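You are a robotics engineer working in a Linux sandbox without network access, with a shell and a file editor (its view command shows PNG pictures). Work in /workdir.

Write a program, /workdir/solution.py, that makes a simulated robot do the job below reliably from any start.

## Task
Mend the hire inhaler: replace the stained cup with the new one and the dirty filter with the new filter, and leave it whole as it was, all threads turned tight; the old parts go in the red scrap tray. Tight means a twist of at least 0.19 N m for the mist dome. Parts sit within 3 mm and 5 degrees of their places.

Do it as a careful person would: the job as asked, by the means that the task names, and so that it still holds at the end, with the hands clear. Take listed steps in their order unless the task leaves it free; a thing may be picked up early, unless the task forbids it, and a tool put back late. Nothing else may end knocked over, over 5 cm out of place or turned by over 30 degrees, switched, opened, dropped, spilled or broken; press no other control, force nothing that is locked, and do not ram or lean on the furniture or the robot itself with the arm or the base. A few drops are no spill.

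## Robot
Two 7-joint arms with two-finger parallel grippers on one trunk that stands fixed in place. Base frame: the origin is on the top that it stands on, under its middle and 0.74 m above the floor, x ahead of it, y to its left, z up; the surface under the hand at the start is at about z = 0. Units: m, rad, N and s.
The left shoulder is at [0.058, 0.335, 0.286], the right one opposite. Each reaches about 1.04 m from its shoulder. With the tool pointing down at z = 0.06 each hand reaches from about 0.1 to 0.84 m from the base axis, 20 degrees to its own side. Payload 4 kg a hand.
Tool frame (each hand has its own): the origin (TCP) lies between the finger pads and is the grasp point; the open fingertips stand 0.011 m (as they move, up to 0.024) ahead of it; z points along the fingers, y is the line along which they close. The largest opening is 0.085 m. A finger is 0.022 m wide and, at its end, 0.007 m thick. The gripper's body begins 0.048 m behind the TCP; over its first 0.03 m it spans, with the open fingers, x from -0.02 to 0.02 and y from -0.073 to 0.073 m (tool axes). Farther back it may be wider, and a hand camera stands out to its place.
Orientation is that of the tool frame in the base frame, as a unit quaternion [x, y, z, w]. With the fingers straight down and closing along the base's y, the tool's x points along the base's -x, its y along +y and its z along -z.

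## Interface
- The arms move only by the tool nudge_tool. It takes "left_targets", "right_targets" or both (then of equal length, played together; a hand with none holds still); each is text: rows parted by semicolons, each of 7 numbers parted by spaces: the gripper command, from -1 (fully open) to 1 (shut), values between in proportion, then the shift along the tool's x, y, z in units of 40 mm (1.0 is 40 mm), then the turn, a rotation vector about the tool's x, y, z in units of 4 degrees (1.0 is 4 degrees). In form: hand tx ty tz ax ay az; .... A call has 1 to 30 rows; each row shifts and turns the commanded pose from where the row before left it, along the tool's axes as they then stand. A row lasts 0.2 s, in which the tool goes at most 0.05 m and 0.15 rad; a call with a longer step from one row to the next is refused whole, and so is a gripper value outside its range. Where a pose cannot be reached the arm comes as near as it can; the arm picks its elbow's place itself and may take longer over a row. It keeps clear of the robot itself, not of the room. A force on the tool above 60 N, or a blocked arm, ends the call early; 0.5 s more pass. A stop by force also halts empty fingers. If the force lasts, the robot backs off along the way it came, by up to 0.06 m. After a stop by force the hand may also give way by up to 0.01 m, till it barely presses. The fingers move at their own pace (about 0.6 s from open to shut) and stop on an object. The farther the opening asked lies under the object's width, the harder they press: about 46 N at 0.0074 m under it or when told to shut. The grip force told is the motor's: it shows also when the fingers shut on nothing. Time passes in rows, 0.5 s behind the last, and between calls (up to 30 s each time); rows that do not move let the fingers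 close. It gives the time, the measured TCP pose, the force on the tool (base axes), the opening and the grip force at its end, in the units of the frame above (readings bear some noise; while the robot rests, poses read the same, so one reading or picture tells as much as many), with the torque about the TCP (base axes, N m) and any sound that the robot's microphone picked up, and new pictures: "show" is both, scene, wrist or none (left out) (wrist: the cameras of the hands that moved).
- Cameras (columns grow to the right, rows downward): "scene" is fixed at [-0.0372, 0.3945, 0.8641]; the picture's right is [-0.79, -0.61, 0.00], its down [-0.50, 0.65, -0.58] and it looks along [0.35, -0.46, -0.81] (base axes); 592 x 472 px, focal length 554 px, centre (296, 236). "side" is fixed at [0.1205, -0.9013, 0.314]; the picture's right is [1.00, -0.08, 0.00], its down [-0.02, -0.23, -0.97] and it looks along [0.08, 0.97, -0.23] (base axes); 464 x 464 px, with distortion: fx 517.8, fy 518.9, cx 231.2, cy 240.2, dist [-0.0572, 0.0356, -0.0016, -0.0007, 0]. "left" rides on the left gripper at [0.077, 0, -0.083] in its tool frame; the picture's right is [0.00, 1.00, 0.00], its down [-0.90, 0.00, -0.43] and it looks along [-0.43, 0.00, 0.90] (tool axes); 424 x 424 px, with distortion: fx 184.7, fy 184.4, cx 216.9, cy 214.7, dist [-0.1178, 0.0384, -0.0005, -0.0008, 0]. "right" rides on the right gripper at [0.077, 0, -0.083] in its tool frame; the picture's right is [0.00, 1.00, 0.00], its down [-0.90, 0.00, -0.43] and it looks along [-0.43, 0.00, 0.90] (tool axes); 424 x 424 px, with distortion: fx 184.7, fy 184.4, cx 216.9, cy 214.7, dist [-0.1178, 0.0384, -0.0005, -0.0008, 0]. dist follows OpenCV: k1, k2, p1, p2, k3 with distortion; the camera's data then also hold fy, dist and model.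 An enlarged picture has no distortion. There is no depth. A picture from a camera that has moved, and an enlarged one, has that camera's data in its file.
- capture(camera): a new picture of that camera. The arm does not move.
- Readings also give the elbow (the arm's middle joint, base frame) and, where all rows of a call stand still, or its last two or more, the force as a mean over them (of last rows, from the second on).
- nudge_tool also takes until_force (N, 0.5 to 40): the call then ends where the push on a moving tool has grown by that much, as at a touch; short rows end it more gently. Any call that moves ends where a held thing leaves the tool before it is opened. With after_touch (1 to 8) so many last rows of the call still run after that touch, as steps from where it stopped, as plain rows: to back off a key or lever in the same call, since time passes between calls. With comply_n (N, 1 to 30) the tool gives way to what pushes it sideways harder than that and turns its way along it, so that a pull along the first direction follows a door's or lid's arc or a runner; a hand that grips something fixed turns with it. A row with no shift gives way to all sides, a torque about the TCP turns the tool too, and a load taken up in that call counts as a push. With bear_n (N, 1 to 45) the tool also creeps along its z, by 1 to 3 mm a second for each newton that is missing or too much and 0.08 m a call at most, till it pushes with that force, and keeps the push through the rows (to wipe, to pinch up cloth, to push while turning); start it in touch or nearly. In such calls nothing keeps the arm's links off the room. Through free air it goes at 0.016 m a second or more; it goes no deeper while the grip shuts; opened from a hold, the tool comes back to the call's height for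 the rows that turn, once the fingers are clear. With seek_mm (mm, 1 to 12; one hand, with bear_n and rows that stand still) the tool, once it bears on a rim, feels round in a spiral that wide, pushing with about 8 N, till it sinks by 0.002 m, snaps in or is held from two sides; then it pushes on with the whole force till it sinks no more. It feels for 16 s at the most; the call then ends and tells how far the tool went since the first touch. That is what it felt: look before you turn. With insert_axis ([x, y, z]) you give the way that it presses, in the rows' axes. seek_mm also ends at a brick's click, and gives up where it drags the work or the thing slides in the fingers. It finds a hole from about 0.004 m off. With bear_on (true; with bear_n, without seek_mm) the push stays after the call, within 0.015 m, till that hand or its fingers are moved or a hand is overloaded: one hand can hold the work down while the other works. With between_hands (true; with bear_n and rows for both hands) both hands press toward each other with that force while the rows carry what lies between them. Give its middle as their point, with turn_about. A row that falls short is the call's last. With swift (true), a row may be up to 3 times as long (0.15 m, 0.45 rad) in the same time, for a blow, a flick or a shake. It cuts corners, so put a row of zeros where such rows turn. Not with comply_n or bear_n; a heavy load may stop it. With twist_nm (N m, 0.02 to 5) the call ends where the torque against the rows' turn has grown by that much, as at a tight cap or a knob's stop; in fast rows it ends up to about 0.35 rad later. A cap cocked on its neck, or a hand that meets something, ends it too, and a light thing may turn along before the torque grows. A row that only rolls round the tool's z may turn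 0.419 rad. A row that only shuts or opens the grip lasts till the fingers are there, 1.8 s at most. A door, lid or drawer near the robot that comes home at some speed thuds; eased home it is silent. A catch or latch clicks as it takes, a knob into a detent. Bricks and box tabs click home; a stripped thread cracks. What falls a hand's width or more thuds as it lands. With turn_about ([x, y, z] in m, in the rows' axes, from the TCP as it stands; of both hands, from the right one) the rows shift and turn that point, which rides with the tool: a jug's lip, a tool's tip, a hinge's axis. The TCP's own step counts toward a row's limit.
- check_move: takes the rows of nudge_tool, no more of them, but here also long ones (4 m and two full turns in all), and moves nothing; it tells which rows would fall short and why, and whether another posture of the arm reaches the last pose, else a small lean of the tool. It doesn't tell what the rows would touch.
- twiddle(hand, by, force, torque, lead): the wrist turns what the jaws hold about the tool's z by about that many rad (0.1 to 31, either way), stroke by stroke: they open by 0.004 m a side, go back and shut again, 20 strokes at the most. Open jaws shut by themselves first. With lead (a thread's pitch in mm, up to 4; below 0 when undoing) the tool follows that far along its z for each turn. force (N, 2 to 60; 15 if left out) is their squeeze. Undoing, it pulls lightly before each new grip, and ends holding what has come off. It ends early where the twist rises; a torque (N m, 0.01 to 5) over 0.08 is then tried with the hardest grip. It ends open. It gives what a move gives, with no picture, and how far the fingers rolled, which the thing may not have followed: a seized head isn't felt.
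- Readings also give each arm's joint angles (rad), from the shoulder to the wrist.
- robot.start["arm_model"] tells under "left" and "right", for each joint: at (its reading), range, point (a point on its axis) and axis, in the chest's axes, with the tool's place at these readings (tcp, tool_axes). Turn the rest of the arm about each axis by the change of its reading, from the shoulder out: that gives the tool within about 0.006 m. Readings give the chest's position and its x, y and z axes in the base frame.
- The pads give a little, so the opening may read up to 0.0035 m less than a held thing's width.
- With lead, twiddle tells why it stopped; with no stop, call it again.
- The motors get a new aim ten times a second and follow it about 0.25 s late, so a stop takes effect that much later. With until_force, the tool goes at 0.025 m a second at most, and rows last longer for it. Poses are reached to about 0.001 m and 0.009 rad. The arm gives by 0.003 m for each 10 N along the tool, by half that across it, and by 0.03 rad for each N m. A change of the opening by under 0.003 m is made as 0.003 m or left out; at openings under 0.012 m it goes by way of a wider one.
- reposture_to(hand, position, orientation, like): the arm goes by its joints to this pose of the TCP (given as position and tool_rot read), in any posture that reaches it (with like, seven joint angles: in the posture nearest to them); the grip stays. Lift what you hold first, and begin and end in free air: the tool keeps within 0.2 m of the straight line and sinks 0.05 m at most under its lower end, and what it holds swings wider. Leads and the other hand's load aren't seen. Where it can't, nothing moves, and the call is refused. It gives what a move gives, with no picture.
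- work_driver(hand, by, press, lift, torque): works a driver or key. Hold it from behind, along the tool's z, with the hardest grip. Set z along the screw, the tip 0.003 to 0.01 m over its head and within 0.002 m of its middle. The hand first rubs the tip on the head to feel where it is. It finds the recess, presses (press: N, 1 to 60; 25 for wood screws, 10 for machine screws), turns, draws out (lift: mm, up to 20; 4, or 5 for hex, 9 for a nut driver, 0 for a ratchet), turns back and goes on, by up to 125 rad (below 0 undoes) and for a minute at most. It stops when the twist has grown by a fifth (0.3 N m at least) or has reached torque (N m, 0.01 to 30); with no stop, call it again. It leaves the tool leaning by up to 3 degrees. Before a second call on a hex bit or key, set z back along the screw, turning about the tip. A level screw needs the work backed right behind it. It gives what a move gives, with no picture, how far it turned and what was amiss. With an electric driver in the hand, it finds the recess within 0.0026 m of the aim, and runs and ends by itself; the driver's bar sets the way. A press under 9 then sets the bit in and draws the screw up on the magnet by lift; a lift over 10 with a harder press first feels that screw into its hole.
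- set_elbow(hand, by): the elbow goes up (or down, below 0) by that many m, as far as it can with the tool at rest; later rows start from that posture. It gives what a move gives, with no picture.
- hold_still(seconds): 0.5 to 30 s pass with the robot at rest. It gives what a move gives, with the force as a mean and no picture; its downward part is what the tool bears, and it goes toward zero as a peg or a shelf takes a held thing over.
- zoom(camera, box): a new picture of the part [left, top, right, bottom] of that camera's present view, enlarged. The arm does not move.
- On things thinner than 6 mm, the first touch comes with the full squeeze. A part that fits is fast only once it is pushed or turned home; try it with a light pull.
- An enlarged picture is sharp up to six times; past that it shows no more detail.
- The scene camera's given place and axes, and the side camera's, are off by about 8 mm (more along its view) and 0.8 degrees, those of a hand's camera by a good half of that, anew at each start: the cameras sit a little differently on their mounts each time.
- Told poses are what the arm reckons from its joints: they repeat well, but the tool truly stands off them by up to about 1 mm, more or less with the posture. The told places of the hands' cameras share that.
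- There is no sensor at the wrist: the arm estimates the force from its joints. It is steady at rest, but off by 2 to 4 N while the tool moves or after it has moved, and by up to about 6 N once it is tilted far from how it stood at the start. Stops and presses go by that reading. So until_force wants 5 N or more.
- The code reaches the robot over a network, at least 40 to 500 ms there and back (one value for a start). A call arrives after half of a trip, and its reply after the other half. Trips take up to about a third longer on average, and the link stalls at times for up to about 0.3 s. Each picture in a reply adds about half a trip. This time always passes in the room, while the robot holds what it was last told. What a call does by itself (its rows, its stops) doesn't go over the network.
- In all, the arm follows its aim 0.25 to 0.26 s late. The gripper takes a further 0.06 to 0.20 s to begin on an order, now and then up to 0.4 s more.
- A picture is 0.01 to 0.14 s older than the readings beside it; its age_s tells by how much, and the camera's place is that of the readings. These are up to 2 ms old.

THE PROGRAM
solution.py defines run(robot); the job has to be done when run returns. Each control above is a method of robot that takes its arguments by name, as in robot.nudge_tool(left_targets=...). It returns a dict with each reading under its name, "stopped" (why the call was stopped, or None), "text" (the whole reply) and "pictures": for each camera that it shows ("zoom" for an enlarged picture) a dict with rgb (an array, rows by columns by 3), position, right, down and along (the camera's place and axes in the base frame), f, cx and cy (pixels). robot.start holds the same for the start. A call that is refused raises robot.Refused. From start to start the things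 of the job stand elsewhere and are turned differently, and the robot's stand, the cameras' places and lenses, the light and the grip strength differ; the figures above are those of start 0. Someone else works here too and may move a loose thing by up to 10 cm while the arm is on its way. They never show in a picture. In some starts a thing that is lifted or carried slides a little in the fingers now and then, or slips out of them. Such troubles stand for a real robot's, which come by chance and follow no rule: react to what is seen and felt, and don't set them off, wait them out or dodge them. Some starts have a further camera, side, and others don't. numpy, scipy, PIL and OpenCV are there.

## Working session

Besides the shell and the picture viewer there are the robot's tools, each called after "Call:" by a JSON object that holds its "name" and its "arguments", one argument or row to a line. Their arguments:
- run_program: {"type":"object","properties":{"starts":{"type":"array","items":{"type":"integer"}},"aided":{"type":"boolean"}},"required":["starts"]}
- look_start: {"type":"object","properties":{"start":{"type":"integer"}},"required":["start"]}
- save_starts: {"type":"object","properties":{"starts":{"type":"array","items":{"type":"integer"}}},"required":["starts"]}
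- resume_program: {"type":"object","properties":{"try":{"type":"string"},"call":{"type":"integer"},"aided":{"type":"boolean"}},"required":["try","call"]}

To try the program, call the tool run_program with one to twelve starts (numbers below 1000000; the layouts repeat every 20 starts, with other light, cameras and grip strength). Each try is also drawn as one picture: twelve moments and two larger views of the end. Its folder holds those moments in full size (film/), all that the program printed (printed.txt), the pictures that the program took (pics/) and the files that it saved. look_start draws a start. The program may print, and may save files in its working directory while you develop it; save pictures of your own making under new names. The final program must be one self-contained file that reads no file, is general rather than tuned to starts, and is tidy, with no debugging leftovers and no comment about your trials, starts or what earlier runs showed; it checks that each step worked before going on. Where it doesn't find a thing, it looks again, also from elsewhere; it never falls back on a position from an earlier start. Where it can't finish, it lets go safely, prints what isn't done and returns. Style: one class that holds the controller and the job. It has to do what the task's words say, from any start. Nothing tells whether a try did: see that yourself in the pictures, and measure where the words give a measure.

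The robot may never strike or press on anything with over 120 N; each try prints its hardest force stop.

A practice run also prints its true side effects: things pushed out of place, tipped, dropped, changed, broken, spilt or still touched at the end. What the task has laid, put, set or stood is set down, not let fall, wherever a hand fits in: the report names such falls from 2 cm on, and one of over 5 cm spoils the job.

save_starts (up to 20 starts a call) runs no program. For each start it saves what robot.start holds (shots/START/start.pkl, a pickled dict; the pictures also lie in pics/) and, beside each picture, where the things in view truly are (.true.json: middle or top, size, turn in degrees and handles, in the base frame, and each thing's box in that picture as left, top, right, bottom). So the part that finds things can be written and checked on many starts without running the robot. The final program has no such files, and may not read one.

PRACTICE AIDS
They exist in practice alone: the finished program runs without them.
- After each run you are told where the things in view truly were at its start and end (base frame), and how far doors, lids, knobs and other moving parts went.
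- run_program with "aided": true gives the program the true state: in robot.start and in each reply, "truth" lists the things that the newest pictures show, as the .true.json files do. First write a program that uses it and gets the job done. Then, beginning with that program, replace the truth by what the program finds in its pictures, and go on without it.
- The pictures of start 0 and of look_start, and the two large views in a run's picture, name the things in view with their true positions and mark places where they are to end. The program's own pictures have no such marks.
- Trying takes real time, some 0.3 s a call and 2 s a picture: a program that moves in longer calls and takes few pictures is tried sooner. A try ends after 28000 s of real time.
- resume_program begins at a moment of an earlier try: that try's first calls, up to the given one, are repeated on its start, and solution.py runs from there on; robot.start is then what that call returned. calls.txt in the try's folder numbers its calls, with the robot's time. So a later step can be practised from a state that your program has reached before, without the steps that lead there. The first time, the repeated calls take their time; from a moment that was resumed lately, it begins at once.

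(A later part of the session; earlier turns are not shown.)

```bash
cd /workdir && ls && ls runs && wc -l src/*.py dev/*.py && cat src/a_geometry.py
```

```text
dev
pics
runs
shots
solution.py
src
start0
002_start3
003_start7
004_start7
005_start7
006_start7
007_start7
008_start0
009_start0
010_start1
010_start16
010_start7
011_start7
012_start1
012_start16
012_start7
  139 src/a_geometry.py
   41 src/b_parts.py
  175 src/c_motion.py
   43 dev/aid.py
   59 dev/base.py
   18 dev/exp.py
   84 dev/exp_job.py
   13 dev/mont.py
   21 dev/rect.py
   17 dev/truth.py
  610 total
from types import SimpleNamespace as Record

import cv2
import numpy as np
from scipy import ndimage
from scipy.optimize import least_squares
from scipy.spatial.transform import Rotation

HANDS = ("left", "right")
OTHER = {"left": "right", "right": "left"}
SIDE = {"left": 1.0, "right": -1.0}
UP = np.array([0.0, 0.0, 1.0])

# The robot's build.
SHOULDER = {hand: np.array([0.06, 0.33 * SIDE[hand], 0.286]) for hand in HANDS}
UPPER_ARM, FOREARM, WRIST_TO_TCP = 0.421, 0.314, 0.3095
WIDEST = 0.085

# The inhaler's build. Its own x axis runs from the dome to the filter cap.
BODY_HALF = np.array([0.105, 0.065, 0.025])
BODY_TOP = 0.05
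WELL_AT = np.array([-0.045, 0.005, 0.0])
SOCKET_AT = np.array([0.060, 0.005, 0.0])
NECK_TOP, SOCKET_TOP = 0.074, 0.062
TRAY_HALF = np.array([0.075, 0.055, 0.014])
TRAY_FLOOR = 0.004
LEAFLET_HALF_WIDTH, LEAFLET_LENGTH, LEAFLET_DEPTH = 0.21, 0.30, 0.193
LEAFLET_LEAN = np.radians(28.0)


def wrap(angle):
    return (angle + np.pi) % (2 * np.pi) - np.pi


def length(vectors):
    return np.linalg.norm(vectors, axis=-1)


def unit(vectors):
    return vectors / np.maximum(length(vectors), 1e-9)[..., None]


def dot(a, b):
    return np.sum(a * b, axis=-1)


def heading(yaw):
    return np.stack([np.cos(yaw), np.sin(yaw), np.zeros_like(yaw)], -1)


def to_local(frame, points):
    return (points - frame.at) @ Rotation.from_euler("z", frame.yaw).as_matrix()


def to_base(frame, points):
    return frame.at + points @ Rotation.from_euler("z", frame.yaw).as_matrix().T


def tool_axes(yaw, lean):
    """Tool axes (as columns) with the camera on the side `yaw` and the wrist leaning to that side."""
    yaw, lean = np.broadcast_arrays(np.asarray(yaw, float), np.asarray(lean, float))
    sin, cos = np.sin(lean)[..., None], np.cos(lean)[..., None]
    x, z = cos * heading(yaw) - sin * UP, -sin * heading(yaw) - cos * UP
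    return np.stack([x, np.cross(z, x), z], -1)


def yaw_and_lean(axes):
    yaw = np.arctan2(axes[0, 1], -axes[1, 1])
    return yaw, np.arctan2(-axes[:, 2] @ heading(yaw), -axes[2, 2])


def tip_reach(opening):
    """How far the fingertips stand ahead of the TCP."""
    return np.interp(opening, [0.0, 0.017, 0.035, 0.055, 0.07, WIDEST], [0.024, 0.0243, 0.0232, 0.0202, 0.0164, 0.011])


def hand_balls(opening):
    """The hand as balls in the tool frame: rows of x, y, z and radius."""
    half, tip = opening / 2, tip_reach(opening)
    balls = [(0, 0, z, 0.042) for z in (-0.125, -0.15, -0.175, -0.2, -0.225)]
    balls += [(0, 0, z, 0.056) for z in (-0.27, -0.31)]
    balls += [(0.081, 0, -0.1, 0.022), (0.052, 0, -0.118, 0.014), (-0.042, 0, -0.095, 0.021), (-0.042, 0, -0.11, 0.021)]
    balls += [(0.06, y, -0.152, 0.021) for y in (-0.03, 0, 0.03)]
    balls += [(0, 0, -0.066, 0.018)]
    for side in (-1, 1):
        balls += [(0, side * 0.026, -0.08, 0.02), (0, side * (0.008 + half / 2), (tip - 0.115) / 2, 0.006)]
        balls += [(x, side * (half + 0.0035), tip - 0.0035, 0.0035) for x in (-0.008, 0, 0.008)]
        balls += [(x, side * (half + 0.007), tip - back, 0.007) for x in (-0.005, 0.005) for back in (0.012, 0.022, 0.032)]
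        low, high = np.array([half + 0.024, tip - 0.051]), np.array([0.054 + 0.25 * half, -0.062 - 0.6 * half])
        for y, z in ((half + 0.01, tip - 0.045), low, (low + high) / 2, high):
            balls += [(x, side * y, z, 0.01) for x in (-0.009, 0.009)]
    return np.array(balls)


def elbow_up(hand, tcp, axes):
    """The arm's posture with the elbow on top, for one pose or many, and how much room its joints have left."""
    wrist = tcp - WRIST_TO_TCP * axes[..., 2]
    span = wrist - SHOULDER[hand]
    reach = np.clip(length(span), 0.12, UPPER_ARM + FOREARM - 1e-4)
    bearing = np.arctan2(span[..., 1], span[..., 0])
    shoulder = np.arctan2(length(span[..., :2]), span[..., 2]) - np.arccos(
        (UPPER_ARM ** 2 + reach ** 2 - FOREARM ** 2) / (2 * UPPER_ARM * reach))
    bend = np.arccos((reach ** 2 - UPPER_ARM ** 2 - FOREARM ** 2) / (2 * UPPER_ARM * FOREARM))
    out, across = heading(bearing), heading(bearing + np.pi / 2)
    elbow = SHOULDER[hand] + UPPER_ARM * (np.sin(shoulder)[..., None] * out + np.cos(shoulder)[..., None] * UP)
    forearm = unit(wrist - elbow)
    hinge = unit(np.cross(forearm, axes[..., 2]))
    twist = np.arctan2(dot(np.cross(across, hinge), forearm), dot(across, hinge))
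    flex = np.arccos(np.clip(dot(forearm, axes[..., 2]), -1, 1))
    roll = np.arctan2(-dot(hinge, axes[..., 0]), -dot(hinge, axes[..., 1]))
    side = SIDE[hand]
    joints = np.stack([-side * bearing, shoulder, 0 * bend, bend, side * twist, flex, side * roll], -1)
    room = np.min([(length(span) - 0.25) * 5, (0.728 - length(span)) * 5, 1.98 - flex, (2.85 - abs(roll)) / 2,
                   (1.9 - abs(twist)) / 2, 2.4 - abs(bearing)], axis=0)
    return Record(joints=joints, room=room, elbow=elbow, wrist=wrist, bearing=bearing)


def box_gap(points, half):
    beyond = np.abs(points) - half
    return length(np.maximum(beyond, 0)) + np.minimum(beyond.max(-1), 0)


def cylinder_gap(points, foot, axis, radius, low, high):
    along = (points - foot) @ axis
    out = length(points - foot - along[..., None] * axis)
    return box_gap(np.stack([out, along - (low + high) / 2], -1), np.array([radius, (high - low) / 2]))


def rod_gap(points, start, end, radius):
    share = np.clip((points - start) @ (end - start) / dot(end - start, end - start), 0, 1)
    return length(points - start - share[..., None] * (end - start)) - radius


def trunk_gap(points):
    """Distance to the fixed parts of the robot: the post with its plate, and the feet of the arms."""
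    gaps = [cylinder_gap(points, np.zeros(3), UP, 0.048, 0, 0.09),
            box_gap(points - [-0.022, 0, 0.099], np.array([0.098, 0.028, 0.01])),
            rod_gap(points, np.array([0, 0, 0.1]), np.array([-0.24, 0, 1.0]), 0.025)]
    return np.min(gaps + [cylinder_gap(points, SHOULDER[hand], UP, 0.052, -0.3, 0.0) for hand in HANDS], axis=0)
```

```bash
cd /workdir && cat src/b_parts.py src/c_motion.py
```

```text
DOME, CAP, OLD_CUP, NEW_CUP, OLD_FILTER, NEW_FILTER = (
    "mist dome", "filter cap", "stained cup", "new cup", "dirty filter", "new filter")
CUP_BUILD = dict(radius=0.018, height=0.038, solids=[(0.018, 0, 0.038)], tips=0.0245, shut=0.031, seat=WELL_AT + 0.052 * UP, mouth=NECK_TOP)
FILTER_BUILD = dict(radius=0.0085, height=0.028, solids=[(0.0085, 0, 0.028)], tips=0.014, shut=0.0135, seat=SOCKET_AT + 0.052 * UP, mouth=SOCKET_TOP)
BUILD = {
    DOME: Record(radius=0.0285, height=0.084, solids=[(0.0285, 0, 0.044), (0.0145, 0.044, 0.084)], tips=0.020, shut=0.0, seat=WELL_AT + 0.062 * UP, mouth=0.09),
    CAP: Record(radius=0.017, height=0.031, solids=[(0.017, 0, 0.031)], tips=0.005, shut=0.0, seat=SOCKET_AT + 0.055 * UP, mouth=0.08),
    OLD_CUP: Record(**CUP_BUILD), NEW_CUP: Record(**CUP_BUILD),
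    OLD_FILTER: Record(**FILTER_BUILD), NEW_FILTER: Record(**FILTER_BUILD),
}


def rim(axis, count):
    """Unit vectors all round an axis."""
    first = unit(np.cross(axis, [1.0, 0, 0] if abs(axis[0]) < 0.8 else [0, 1.0, 0]))
    angles = np.linspace(0, 2 * np.pi, count, endpoint=False)[:, None]
    return np.cos(angles) * first + np.sin(angles) * np.cross(axis, first)


def load_balls(load):
    """Points on a held part, as balls without a radius."""
    points = [load.foot + height * load.axis + radius * rim(load.axis, 10)
              for radius, *heights in BUILD[load.name].solids for height in heights]
    return np.pad(np.vstack(points + [load.foot]), ((0, 0), (0, 1)))


def paced(tcps, axes, most=None):
    """Spaces the poses of a route anew, one for each row, with an easy start and end."""
    turns = Rotation.from_matrix(axes)
    steps = turns[:-1].inv() * turns[1:]
    clock = np.append(0, np.cumsum(np.maximum(length(np.diff(tcps, axis=0)) / 0.03, steps.magnitude() / 0.13) + 1e-6))
    ease = min(1.0, clock[-1] / 2)
    clock = clock + np.minimum(clock, ease) + np.maximum(clock - clock[-1] + ease, 0)
    count = min(int(clock[-1]) + 1, most or np.inf)
    places = np.interp(np.linspace(0, clock[-1], count + 1)[1:], clock, np.arange(len(clock)))
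    before = np.minimum(places.astype(int), len(clock) - 2)
    shares = (places - before)[:, None]
    return (tcps[before] + shares * (tcps[before + 1] - tcps[before]),
            (turns[before] * Rotation.from_rotvec(shares * steps[before].as_rotvec())).as_matrix())


class InhalerMender:
    """Drives the two arms and does the repair."""

    def __init__(self, robot):
        self.robot = robot
        self.readings = dict(robot.start)
        self.asked = {hand: WIDEST for hand in HANDS}
        self.aim = {hand: (self.tcp(hand), self.axes(hand)) for hand in HANDS}
        self.held = {hand: None for hand in HANDS}
        self.parts = {}
        self.inhaler = self.tray = self.leaflet = None

    # ---- Talking to the robot ----

    def call(self, control, **arguments):
        reply = getattr(self.robot, control)(**arguments)
        self.readings.update(reply)
        return reply

    def tcp(self, hand):
        return np.array(self.readings[hand + "_position"])

    def axes(self, hand):
        return Rotation.from_quat(self.readings[hand + "_tool_rot"]).as_matrix()

    def opening(self, hand):
        return self.readings[hand + "_opening"]

    def force(self, hand):
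        return np.array(self.readings[hand + "_ft_force"])

    def rows(self, hand, tcps, axes):
        """The rows that lead from the commanded pose through the given poses."""
        grip = np.clip(1 - 2 * self.asked[hand] / WIDEST, -1, 1)
        rows, (last_tcp, last_axes) = [], self.aim[hand]
        for tcp, turned in zip(tcps, axes):
            shift = (tcp - last_tcp) @ last_axes / 0.04
            turn = Rotation.from_matrix(last_axes.T @ turned).as_rotvec(degrees=True) / 4
            rows.append(" ".join(f"{value:.5f}" for value in (grip, *shift, *turn)))
            last_tcp, last_axes = tcp, turned
        return rows

    def reckon(self, hand, trust=1.0):
        """Draws the reckoned command toward the measured pose, which scatters round it by half a millimetre."""
        tcp, axes = self.aim[hand]
        turn = Rotation.from_matrix(axes.T @ self.axes(hand)).as_rotvec()
        self.aim[hand] = tcp + trust * (self.tcp(hand) - tcp), axes @ Rotation.from_rotvec(trust * turn).as_matrix()

    def follow(self, hand, tcps, axes, **options):
        """Goes through poses, one to a row, and tells whether it got to the last."""
        rows, way = self.rows(hand, tcps, axes), length(tcps[-1] - self.aim[hand][0])
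        for first in range(0, len(rows), 30):
            reply = self.call("nudge_tool", **{hand + "_targets": ";".join(rows[first:first + 30])}, **options)
            if reply["stopped"] or "out of reach" in reply["text"]:
                self.reckon(hand)
                return False
        self.aim[hand] = tcps[-1], axes[-1]
        if length(self.force(hand)) < 5 or way > 0.02:
            self.reckon(hand, np.clip(way / 0.2, 0.3, 1.0))
        return True

    def in_reach(self, hand, tcps, axes):
        rows = ";".join(self.rows(hand, tcps, axes))
        return "fall short" not in self.call("check_move", **{hand + "_targets": rows})["text"]

    def line(self, hand, tcp, axes=None, step=0.02):
        start, start_axes = self.aim[hand]
        turn = np.zeros(3) if axes is None else Rotation.from_matrix(start_axes.T @ axes).as_rotvec()
        count = int(max(length(tcp - start) / step, length(turn) / 0.12) - 1e-6) + 1
        shares = np.arange(1, count + 1)[:, None] / count
        return start + shares * (tcp - start), start_axes @ Rotation.from_rotvec(shares * turn).as_matrix()

    def move(self, hand, tcp, axes=None, step=0.02, **options):
        return self.follow(hand, *self.line(hand, tcp, axes, step), **options)

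    def shift(self, hand, by, step=0.02, **options):
        return self.move(hand, self.aim[hand][0] + by, None, step, **options)

    def stay(self, hand, rows, **options):
        tcp, axes = self.aim[hand]
        return self.follow(hand, [tcp] * rows, [axes] * rows, **options)

    def set_jaws(self, hand, opening):
        self.asked[hand] = opening
        self.stay(hand, 1)

    # ---- Keeping clear ----

    def gap(self, hand, points, ignore=()):
        """Distance from points to the nearest thing that this hand could meet."""
        gaps = [trunk_gap(points) - 0.004]
        if "table" not in ignore:
            gaps.append(points[..., 2] + 0.003)
        if self.inhaler and "inhaler" not in ignore:
            local = to_local(self.inhaler, points)
            gaps += [box_gap(local - BODY_HALF[2] * UP, BODY_HALF - 0.004) - 0.004]
            if "seat" not in ignore:
                gaps += [cylinder_gap(local, WELL_AT, UP, 0.029, 0, NECK_TOP), cylinder_gap(local, SOCKET_AT, UP, 0.017, 0, SOCKET_TOP)]
        if self.tray:
            local = to_local(self.tray, points) - TRAY_HALF[2] * UP
            gaps.append(np.maximum(box_gap(local, TRAY_HALF), -box_gap(local[..., :2], TRAY_HALF[:2] - 0.006)))
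        if self.leaflet:
            side, back, up = np.moveaxis(to_local(self.leaflet, points), -1, 0)
            before = up * np.sin(LEAFLET_LEAN) - back * np.cos(LEAFLET_LEAN)
            profile = np.max([before, up - LEAFLET_LENGTH * np.cos(LEAFLET_LEAN), back - LEAFLET_DEPTH], axis=0)
            beside = abs(side) - LEAFLET_HALF_WIDTH
            gaps.append(np.where(beside > 0, np.hypot(beside, np.maximum(profile, 0)), np.maximum(profile, beside)) - 0.004)
        for name, part in self.parts.items():
            if name not in ignore:
                gaps += [cylinder_gap(points, part.foot, part.axis, *solid) for solid in BUILD[name].solids]
        if "other arm" not in ignore:
            other = OTHER[hand]
            tcp, axes, elbow = self.tcp(other), self.axes(other), np.array(self.readings[other + "_elbow"])
            wrist = tcp - WRIST_TO_TCP * axes[:, 2]
            gaps += [rod_gap(points, SHOULDER[other], elbow, 0.075), rod_gap(points, elbow, wrist, 0.07),
                     rod_gap(points, wrist, tcp - 0.07 * axes[:, 2], 0.105)]
        return np.min(gaps, axis=0)

    def clearance(self, hand, tcps, axes, opening, load=None, ignore=()):
        """The free space round the hand, its load and the forearm, for each of some poses."""
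        balls = hand_balls(opening)
        if load:
            balls = np.vstack([balls, load_balls(load)])
        points = tcps[:, None] + np.einsum("nij,bj->nbi", axes, balls[:, :3])
        arm = elbow_up(hand, tcps, axes)
        forearm = arm.wrist[:, None] + np.array([0.25, 0.5, 0.75, 1.0])[:, None] * (arm.elbow - arm.wrist)[:, None]
        radii = np.append(balls[:, 3], [0.055] * 4)
        return (self.gap(hand, np.concatenate([points, forearm], 1), ignore) - radii).min(1)

    def route(self, hand, tcp, axes, rise, swing, haste):
        """Poses along an arc round the shoulder: `rise` lifts it, `swing` widens it, `haste` times the wrist's turn."""
        ends = []
        for end_tcp, end_axes in ((self.tcp(hand), self.axes(hand)), (tcp, axes)):
            arm, (yaw, lean) = elbow_up(hand, end_tcp, end_axes), yaw_and_lean(end_axes)
            ends.append(np.array([length((arm.wrist - SHOULDER[hand])[:2]), arm.bearing, wrap(yaw - arm.bearing), lean, end_tcp[2]]))
        first, last = ends
        rolled = -SIDE[hand] * self.readings[hand + "_joint angles"][6]
        first[2] = rolled + wrap(first[2] - rolled)
        top = max(first[4], last[4]) + rise
        shares = np.concatenate([np.zeros(5), np.linspace(0, 1, 41), np.ones(5)])
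        heights = np.concatenate([np.linspace(first[4], top, 6)[:-1], np.full(41, top), np.linspace(top, last[4], 6)[1:]])
        out, bearing = (first[:2] + shares[:, None] * (last - first)[:2]).T
        roll, lean = (first[2:4] + (shares + haste * shares * (1 - shares))[:, None] * (last - first)[2:4]).T
        turned = tool_axes(bearing + roll, lean)
        above = heights + WRIST_TO_TCP * np.cos(lean) - SHOULDER[hand][2]
        out = np.clip(out + swing * np.sin(np.pi * shares), np.sqrt(np.maximum(0.252 ** 2 - above ** 2, 0.01)),
                      np.sqrt(0.726 ** 2 - above ** 2))
        tcps = SHOULDER[hand] + out[:, None] * heading(bearing) + above[:, None] * UP + WRIST_TO_TCP * turned[..., 2]
        tcps[0], turned[0], tcps[-1], turned[-1] = self.tcp(hand), self.axes(hand), tcp, axes
        return tcps, turned

    def clear_routes(self, hand, tcp, axes):
        """Routes that touch nothing: the low and roomy ones first, then the narrow ones."""
        narrow = []
        for rise in (0.0, 0.02, 0.045, 0.08, 0.12, 0.17, 0.24):
            for swing, haste in ((0, 0), (0, 1), (0, -1), (0.07, 0), (-0.07, 0), (0.15, 0), (-0.15, 0)):
                tcps, turned = self.route(hand, tcp, axes, rise, swing, haste)
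                free = self.clearance(hand, tcps, turned, max(self.opening(hand), self.asked[hand]), self.held[hand])
                wanted = np.min([free[0] - 0.002 + 0.1 * length(tcps - tcps[0]), np.full(len(free), 0.018),
                                 free[-1] - 0.002 + 0.1 * length(tcps - tcp)], axis=0)
                if (free >= wanted).all():
                    yield tcps, turned
                elif free.min() > min(0.005, free[0] - 0.002, free[-1] - 0.002):
                    narrow.append(((wanted - free).max(), tcps, turned))
        for _, tcps, turned in sorted(narrow, key=lambda entry: entry[0]):
            yield tcps, turned

    def travel(self, hand, tcp, axes):
        """Takes the hand to a pose by a clear route, and tells whether it got there."""
        for _, (tcps, turned) in zip(range(8), self.clear_routes(hand, tcp, axes)):
            if self.in_reach(hand, *paced(tcps, turned, 30)):
                return self.follow(hand, *paced(tcps, turned))
        return False
```

```bash
cd /workdir && cat dev/aid.py dev/exp_job.py dev/truth.py dev/rect.py dev/mont.py dev/pr.sh
```

```text
np.set_printoptions(precision=4,suppress=True,linewidth=200)
import time
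class Aided(InhalerMender):
    def __init__(s,robot):
        super().__init__(robot); s.truth={}; s.take(robot.start); s.tag=''; s.t0=time.time()
    def take(s,r):
        for t in r.get('truth') or []: s.truth[t['name']]=t
    def call(s,control,**a):
        r=super().call(control,**a); s.take(r)
        h=a.get('hand') or ('left' if 'left_targets' in a else 'right' if 'right_targets' in a else None)
        extra=[l for l in r['text'].split('\n') if not l.startswith(('t:','left_','right_','chest')) and 'joints allow' not in l]
        if control=='check_move':
            if 'fall short' in r['text']: print('   check',extra)
        elif h or control=='hold_still':
            for h in ([h] if h and not getattr(s,'both',0) else HANDS):
                y,l=np.degrees(yaw_and_lean(s.axes(h)))
                o={k:v for k,v in a.items() if not k.endswith('targets') and k not in('hand','position','orientation','like')}
                print(f" {control[:4]} t={r['t']:.1f} {h[0]} p={s.tcp(h)} y={y:.1f} l={l:.1f} F={r[h+'_ft_force']} T={r[h+'_torque']} o={s.opening(h)} gf={r[h+'_gripper_force']} q={np.round(r[h+'_joint angles'],1).tolist()} {o or ''} {extra or ''}")
        return r
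    def tr(s,*names):
        for n in names:
            t=s.truth.get(n); print('   truth',n,t and (t['centre'],t['yaw'],t['tilt'],t['foot_top_z'],t['size']))
    def world(s):
        T=s.truth
        fr=lambda n: Record(at=np.array([*T[n]['centre'][:2],0.]),yaw=np.radians(T[n]['yaw']))
        s.inhaler,s.tray,s.leaflet=fr('hire inhaler'),fr('scrap tray'),fr('leaflet')
        s.leaflet.at=to_base(s.leaflet,np.array([0,-0.0965,0]))
        for n in BUILD:
            if n in T and not any(l and l.name==n for l in s.held.values()): s.parts[n]=Record(foot=np.array([*T[n]['centre'][:2],T[n]['foot_top_z'][0]]),axis=UP)
    def zoomat(s,c,P,half):
        cam=s.call('capture',camera=c)['pictures'][c] if c in HANDS else s.fixed[c]
        d=np.array(P)-cam['position']; z=d@cam['along']
        u,v=cam['cx']+cam['f']*(d@cam['right'])/z, cam['cy']+cam['f']*(d@cam['down'])/z
        H,W=cam['rgb'].shape[:2]; u=min(max(u,half),W-half); v=min(max(v,half),H-half)
        return s.call('zoom',camera=c,box=[int(u-half),int(v-half),int(u+half),int(v+half)])
    def home(s,h):
        b=np.float64(SIDE[h]*0.45); return SHOULDER[h]*[1,1,0]+0.4*heading(b)+0.34*UP, tool_axes(b,0)
    def unfold(s,h):
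        p,R=s.home(h)
        s.move(h,np.array([*s.tcp(h)[:2],0.38]),step=0.04)
        s.call('reposture_to',hand=h,position=(p+0.04*UP).tolist(),orientation=Rotation.from_matrix(R).as_quat().tolist(),like=elbow_up(h,p,R).joints.tolist())
        s.reckon(h)
YAWS=np.radians(np.arange(-180,180,10.)); LEANS=np.radians(np.arange(-40,41,5.))
def grasp_tcp(name,foot,axes,lean):
    b=BUILD[name]; tip=tip_reach(2*b.radius)
    return foot+(b.tips+0.009*abs(np.sin(lean))+0.007*np.cos(lean))[...,None]*UP-(tip-0.007)*axes[...,2]
def costs(s,h,name,foot,ignore,hover=0.04):
    Y,L=np.meshgrid(YAWS,LEANS); y,l=Y.ravel(),L.ravel(); R=tool_axes(y,l); p=grasp_tcp(name,foot,R,l)
    o=2*BUILD[name].radius+0.014
    c=np.minimum(s.clearance(h,p,R,o,None,ignore),s.clearance(h,p+hover*UP,R,o,None,ignore))
    a=elbow_up(h,p,R); room=np.minimum(a.room,elbow_up(h,p+hover*UP,R).room)
    cost=np.maximum(0.02-c,0)*100+np.maximum(0.3-room,0)*3+abs(l)*2+0.05*abs(a.joints[:,6])
    cost[(c<0.002)|(room<0)]=np.inf
    return cost.reshape(Y.shape)
def plan(s,name,a,b,ia,ib):
    best=None
    for h in HANDS:
        ca,cb=costs(s,h,name,a,(name,'other arm',*ia)),costs(s,h,name,b,(name,'other arm',*ib))
        t=ca.min(1)+cb.min(1); k=t.argmin()
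        if best is None or t[k]<best[0]: best=(t[k],h,LEANS[k],YAWS[ca[k].argmin()],YAWS[cb[k].argmin()])
    print('PLAN',name,best)
    s.travel(OTHER[best[1]],*s.home(OTHER[best[1]]))
    return best[1:]
def spot(s,h,name):
    g=np.stack(np.meshgrid(np.arange(0.1,0.5,0.02),np.arange(-0.25,0.3,0.02),[0.02]),-1).reshape(-1,3)
    gap=s.gap(h,g,('table','other arm',name)); b=np.arctan2(g[:,1]-SHOULDER[h][1],g[:,0]-0.06)
    room=elbow_up(h,g,tool_axes(b,0*b)).room
    c=length(g-s.tcp(h))+10*np.maximum(0.085-gap,0)+np.maximum(0.25-room,0)*2
    return g[c.argmin()]*[1,1,0]
def must(x):
    if not x: raise RuntimeError('failed')
def down_on(s,h,name,foot,yaw,l,hover=0.04):
    R=tool_axes(yaw,l); p=grasp_tcp(name,foot,R,np.float64(l))
    must(s.travel(h,p+hover*UP,R)); return p,R
def hold(s,h,name):
    part=s.parts.pop(name); s.held[h]=Record(name=name,foot=(part.foot-s.tcp(h))@s.axes(h),axis=part.axis@s.axes(h))
def pick(s,h,name,yaw,l,lift=0.04):
    s.asked[h]=2*BUILD[name].radius+0.014
    p,R=down_on(s,h,name,s.parts[name].foot,yaw,l,0.075 if name==DOME else 0.04)
    s.zoomat(h,s.parts[name].foot+0.02*UP,60); s.tr(name); s.world()
    p,R=down_on(s,h,name,s.parts[name].foot,yaw,l,0.075 if name==DOME else 0.04)
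    s.move(h,p,R,0.015); s.move(h,p,R); s.set_jaws(h,BUILD[name].shut); hold(s,h,name)
    if lift: s.shift(h,lift*UP,0.008)
def put(s,h,name,foot,yaw,l,hover=0.04,release=True):
    p,R=down_on(s,h,name,foot,yaw,l,hover)
    s.move(h,p+(hover-0.005)*UP,R); s.zoomat(h,foot+0.035*UP,70); s.tr(name)
    s.move(h,p-0.001*UP,R,0.004,until_force=6)
    if release: let(s,h,name,foot)
def let(s,h,name,foot):
    s.set_jaws(h,2*BUILD[name].radius+0.014); s.held[h]=None; s.shift(h,(0.075 if name==DOME else 0.04)*UP)
    s.zoomat(h,foot+0.02*UP,60); s.tr(name,'hire inhaler'); s.world()
def run(robot):
    s=Aided(robot); s.world(); s.fixed=robot.start['pictures']
    for h in HANDS: s.unfold(h)
    W=s.parts[DOME].foot
    h,l,ya,yb=plan(s,DOME,W,W,('seat',OLD_CUP),('seat',OLD_CUP))
    pick(s,h,DOME,ya,0,0)
    s.call('twiddle',hand=h,by=-14,force=30,lead=-3,torque=0.6)
    if s.readings[h+'_gripper_force']<5: s.call('twiddle',hand=h,by=-14,force=30,lead=-3)
    s.reckon(h); s.shift(h,0.035*UP,0.008)
    S=spot(s,h,DOME); c=costs(s,h,DOME,S,())[8]
    put(s,h,DOME,S,YAWS[c.argmin()],0,0.02)
    T=to_base(s.tray,np.array([-0.025,0,TRAY_FLOOR]))
    h,l,ya,yb=plan(s,OLD_CUP,s.parts[OLD_CUP].foot,T,('seat',),())
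    pick(s,h,OLD_CUP,ya,l); put(s,h,OLD_CUP,T,yb,l)
    s.travel(h,*s.home(h))
    print('REAL',time.time()-s.t0)
    # two hands
    yaw=s.inhaler.yaw
    pick(s,'right',CAP,yaw+0.0 if abs(wrap(yaw-elbow_up('right',s.parts[CAP].foot,tool_axes(yaw,0.2)).bearing))<2.7 else yaw+0.5,np.radians(10),0)
    R=tool_axes(yaw+np.pi-0.35,np.radians(25)); tip=to_base(s.inhaler,np.array([0.018,0.005,BODY_TOP+0.005])); p=tip-0.024*R[:,2]
    print(elbow_up('left',p,R))
    s.asked['left']=0
    away=to_base(s.inhaler,np.array([-0.06,0,0.06]))-s.inhaler.at
    must(s.travel('left',p+away,R))
    s.both=1
    s.move('left',p+0.02*UP,R)
    s.move('left',p-0.005*UP,R,0.003,until_force=6)
    s.stay('left',5,bear_n=30,bear_on=True,insert_axis=(-UP@s.axes('left')).tolist())
    s.zoomat('side',tip+0.06*UP,90); s.tr('hire inhaler')
    for k in range(16):
        s.shift('right',0.001*UP)
    s.shift('right',0.025*UP,0.005)
    s.zoomat('side',tip+0.02*UP,40); s.tr('hire inhaler',CAP,OLD_FILTER)
    s.shift('left',0.03*UP); s.shift('left',away); s.both=0
    print(s.truth.keys()); print('REAL',time.time()-s.t0)
import json,glob,pickle
def truth(i):
    d={}
    for f in sorted(glob.glob(f'/workdir/shots/{i}/pics/*.true.json')):
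        for t in json.load(open(f))['things']:
            k=t['name']
            if k in d and d[k].get('centre')!=t.get('centre'):
                k=k+str(t.get('centre'))
            d[k]=t
    return d
def start(i): return pickle.load(open(f'/workdir/shots/{i}/start.pkl','rb'))
if __name__=='__main__':
    for i in range(20):
        s=start(i)
        print('==',i,s['left_position'],s['right_position'],s['chest position'],list(s['pictures']),s['pictures']['scene']['position'],s['pictures']['left']['f'],s['pictures']['left']['rgb'].shape)
        for k,t in sorted(truth(i).items()):
            print('  ',t['name'],t.get('centre',t.get('top')),t['size'],t['yaw'],t.get('foot_top_z'))
import json,cv2,numpy as np
def loadcam(f):
    c={k:(np.array(v) if isinstance(v,list) else v) for k,v in json.load(open(f.replace('.png','.json'))).items()}
    c['rgb']=cv2.imread(f)[:,:,::-1].copy(); return c
def proj(c,P):
    d=P-c['position']; z=d@c['along']; x=d@c['right']/z; y=d@c['down']/z
    if 'dist' in c:
        k1,k2,p1,p2,k3=c['dist']; r2=x*x+y*y; k=1+k1*r2+k2*r2*r2
        x,y=x*k+2*p1*x*y+p2*(r2+2*x*x),y*k+p1*(r2+2*y*y)+2*p2*x*y
    return np.stack([c['cx']+c['f']*x,c['cy']+c.get('fy',c['f'])*y],-1)
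def rect(c,O,U,V,ur,vr,s=2000,step=0.02):
    u=np.arange(ur[0],ur[1],1/s); v=np.arange(vr[0],vr[1],1/s)
    P=np.array(O)+u[None,:,None]*np.array(U)+v[:,None,None]*np.array(V)
    m=proj(c,P).astype(np.float32)-0.5
    im=cv2.remap(c['rgb'],m[...,0],m[...,1],cv2.INTER_CUBIC)[:,:,::-1]
    im=(255*(im/255.)**0.6).astype(np.uint8).copy()
    for a in np.arange(np.ceil(ur[0]/step)*step,ur[1],step):
        x=int((a-ur[0])*s); im[::3,x]=(0,255,255); cv2.putText(im,f'{a*1000:.0f}',(x+1,10),0,0.35,(0,0,255),1)
    for a in np.arange(np.ceil(vr[0]/step)*step,vr[1],step):
        y=min(int((a-vr[0])*s),im.shape[0]-1); im[y,::3]=(0,255,255); cv2.putText(im,f'{a*1000:.0f}',(1,y-1),0,0.35,(0,0,255),1)
    return im
import sys,cv2,numpy as np
def mont(files,out,cols=3,size=None):
    ims=[cv2.imread(f) if isinstance(f,str) else f for f in files]
    if size: ims=[cv2.resize(i,None,fx=size/i.shape[1],fy=size/i.shape[1],interpolation=cv2.INTER_CUBIC if size>i.shape[1] else cv2.INTER_AREA) for i in ims]
    h=max(i.shape[0] for i in ims); w=max(i.shape[1] for i in ims)
    rows=(len(ims)+cols-1)//cols
    m=np.zeros((rows*h,cols*w,3),np.uint8)
    for k,i in enumerate(ims):
        m[k//cols*h:k//cols*h+i.shape[0],k%cols*w:k%cols*w+i.shape[1]]=i
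        if isinstance(files[k],str): cv2.putText(m,files[k].split('/')[-1][:-4],(k%cols*w+3,k//cols*h+12),0,0.4,(0,255,255),1)
    cv2.imwrite(out,m)
if __name__=='__main__':
    mont(sys.argv[4:],sys.argv[1],int(sys.argv[2]),int(sys.argv[3]) or None)
#!/bin/bash
sed -e "s/\[\"[a-z]* joints allow a turn about the tool's z of: /allow /" "$@"
```

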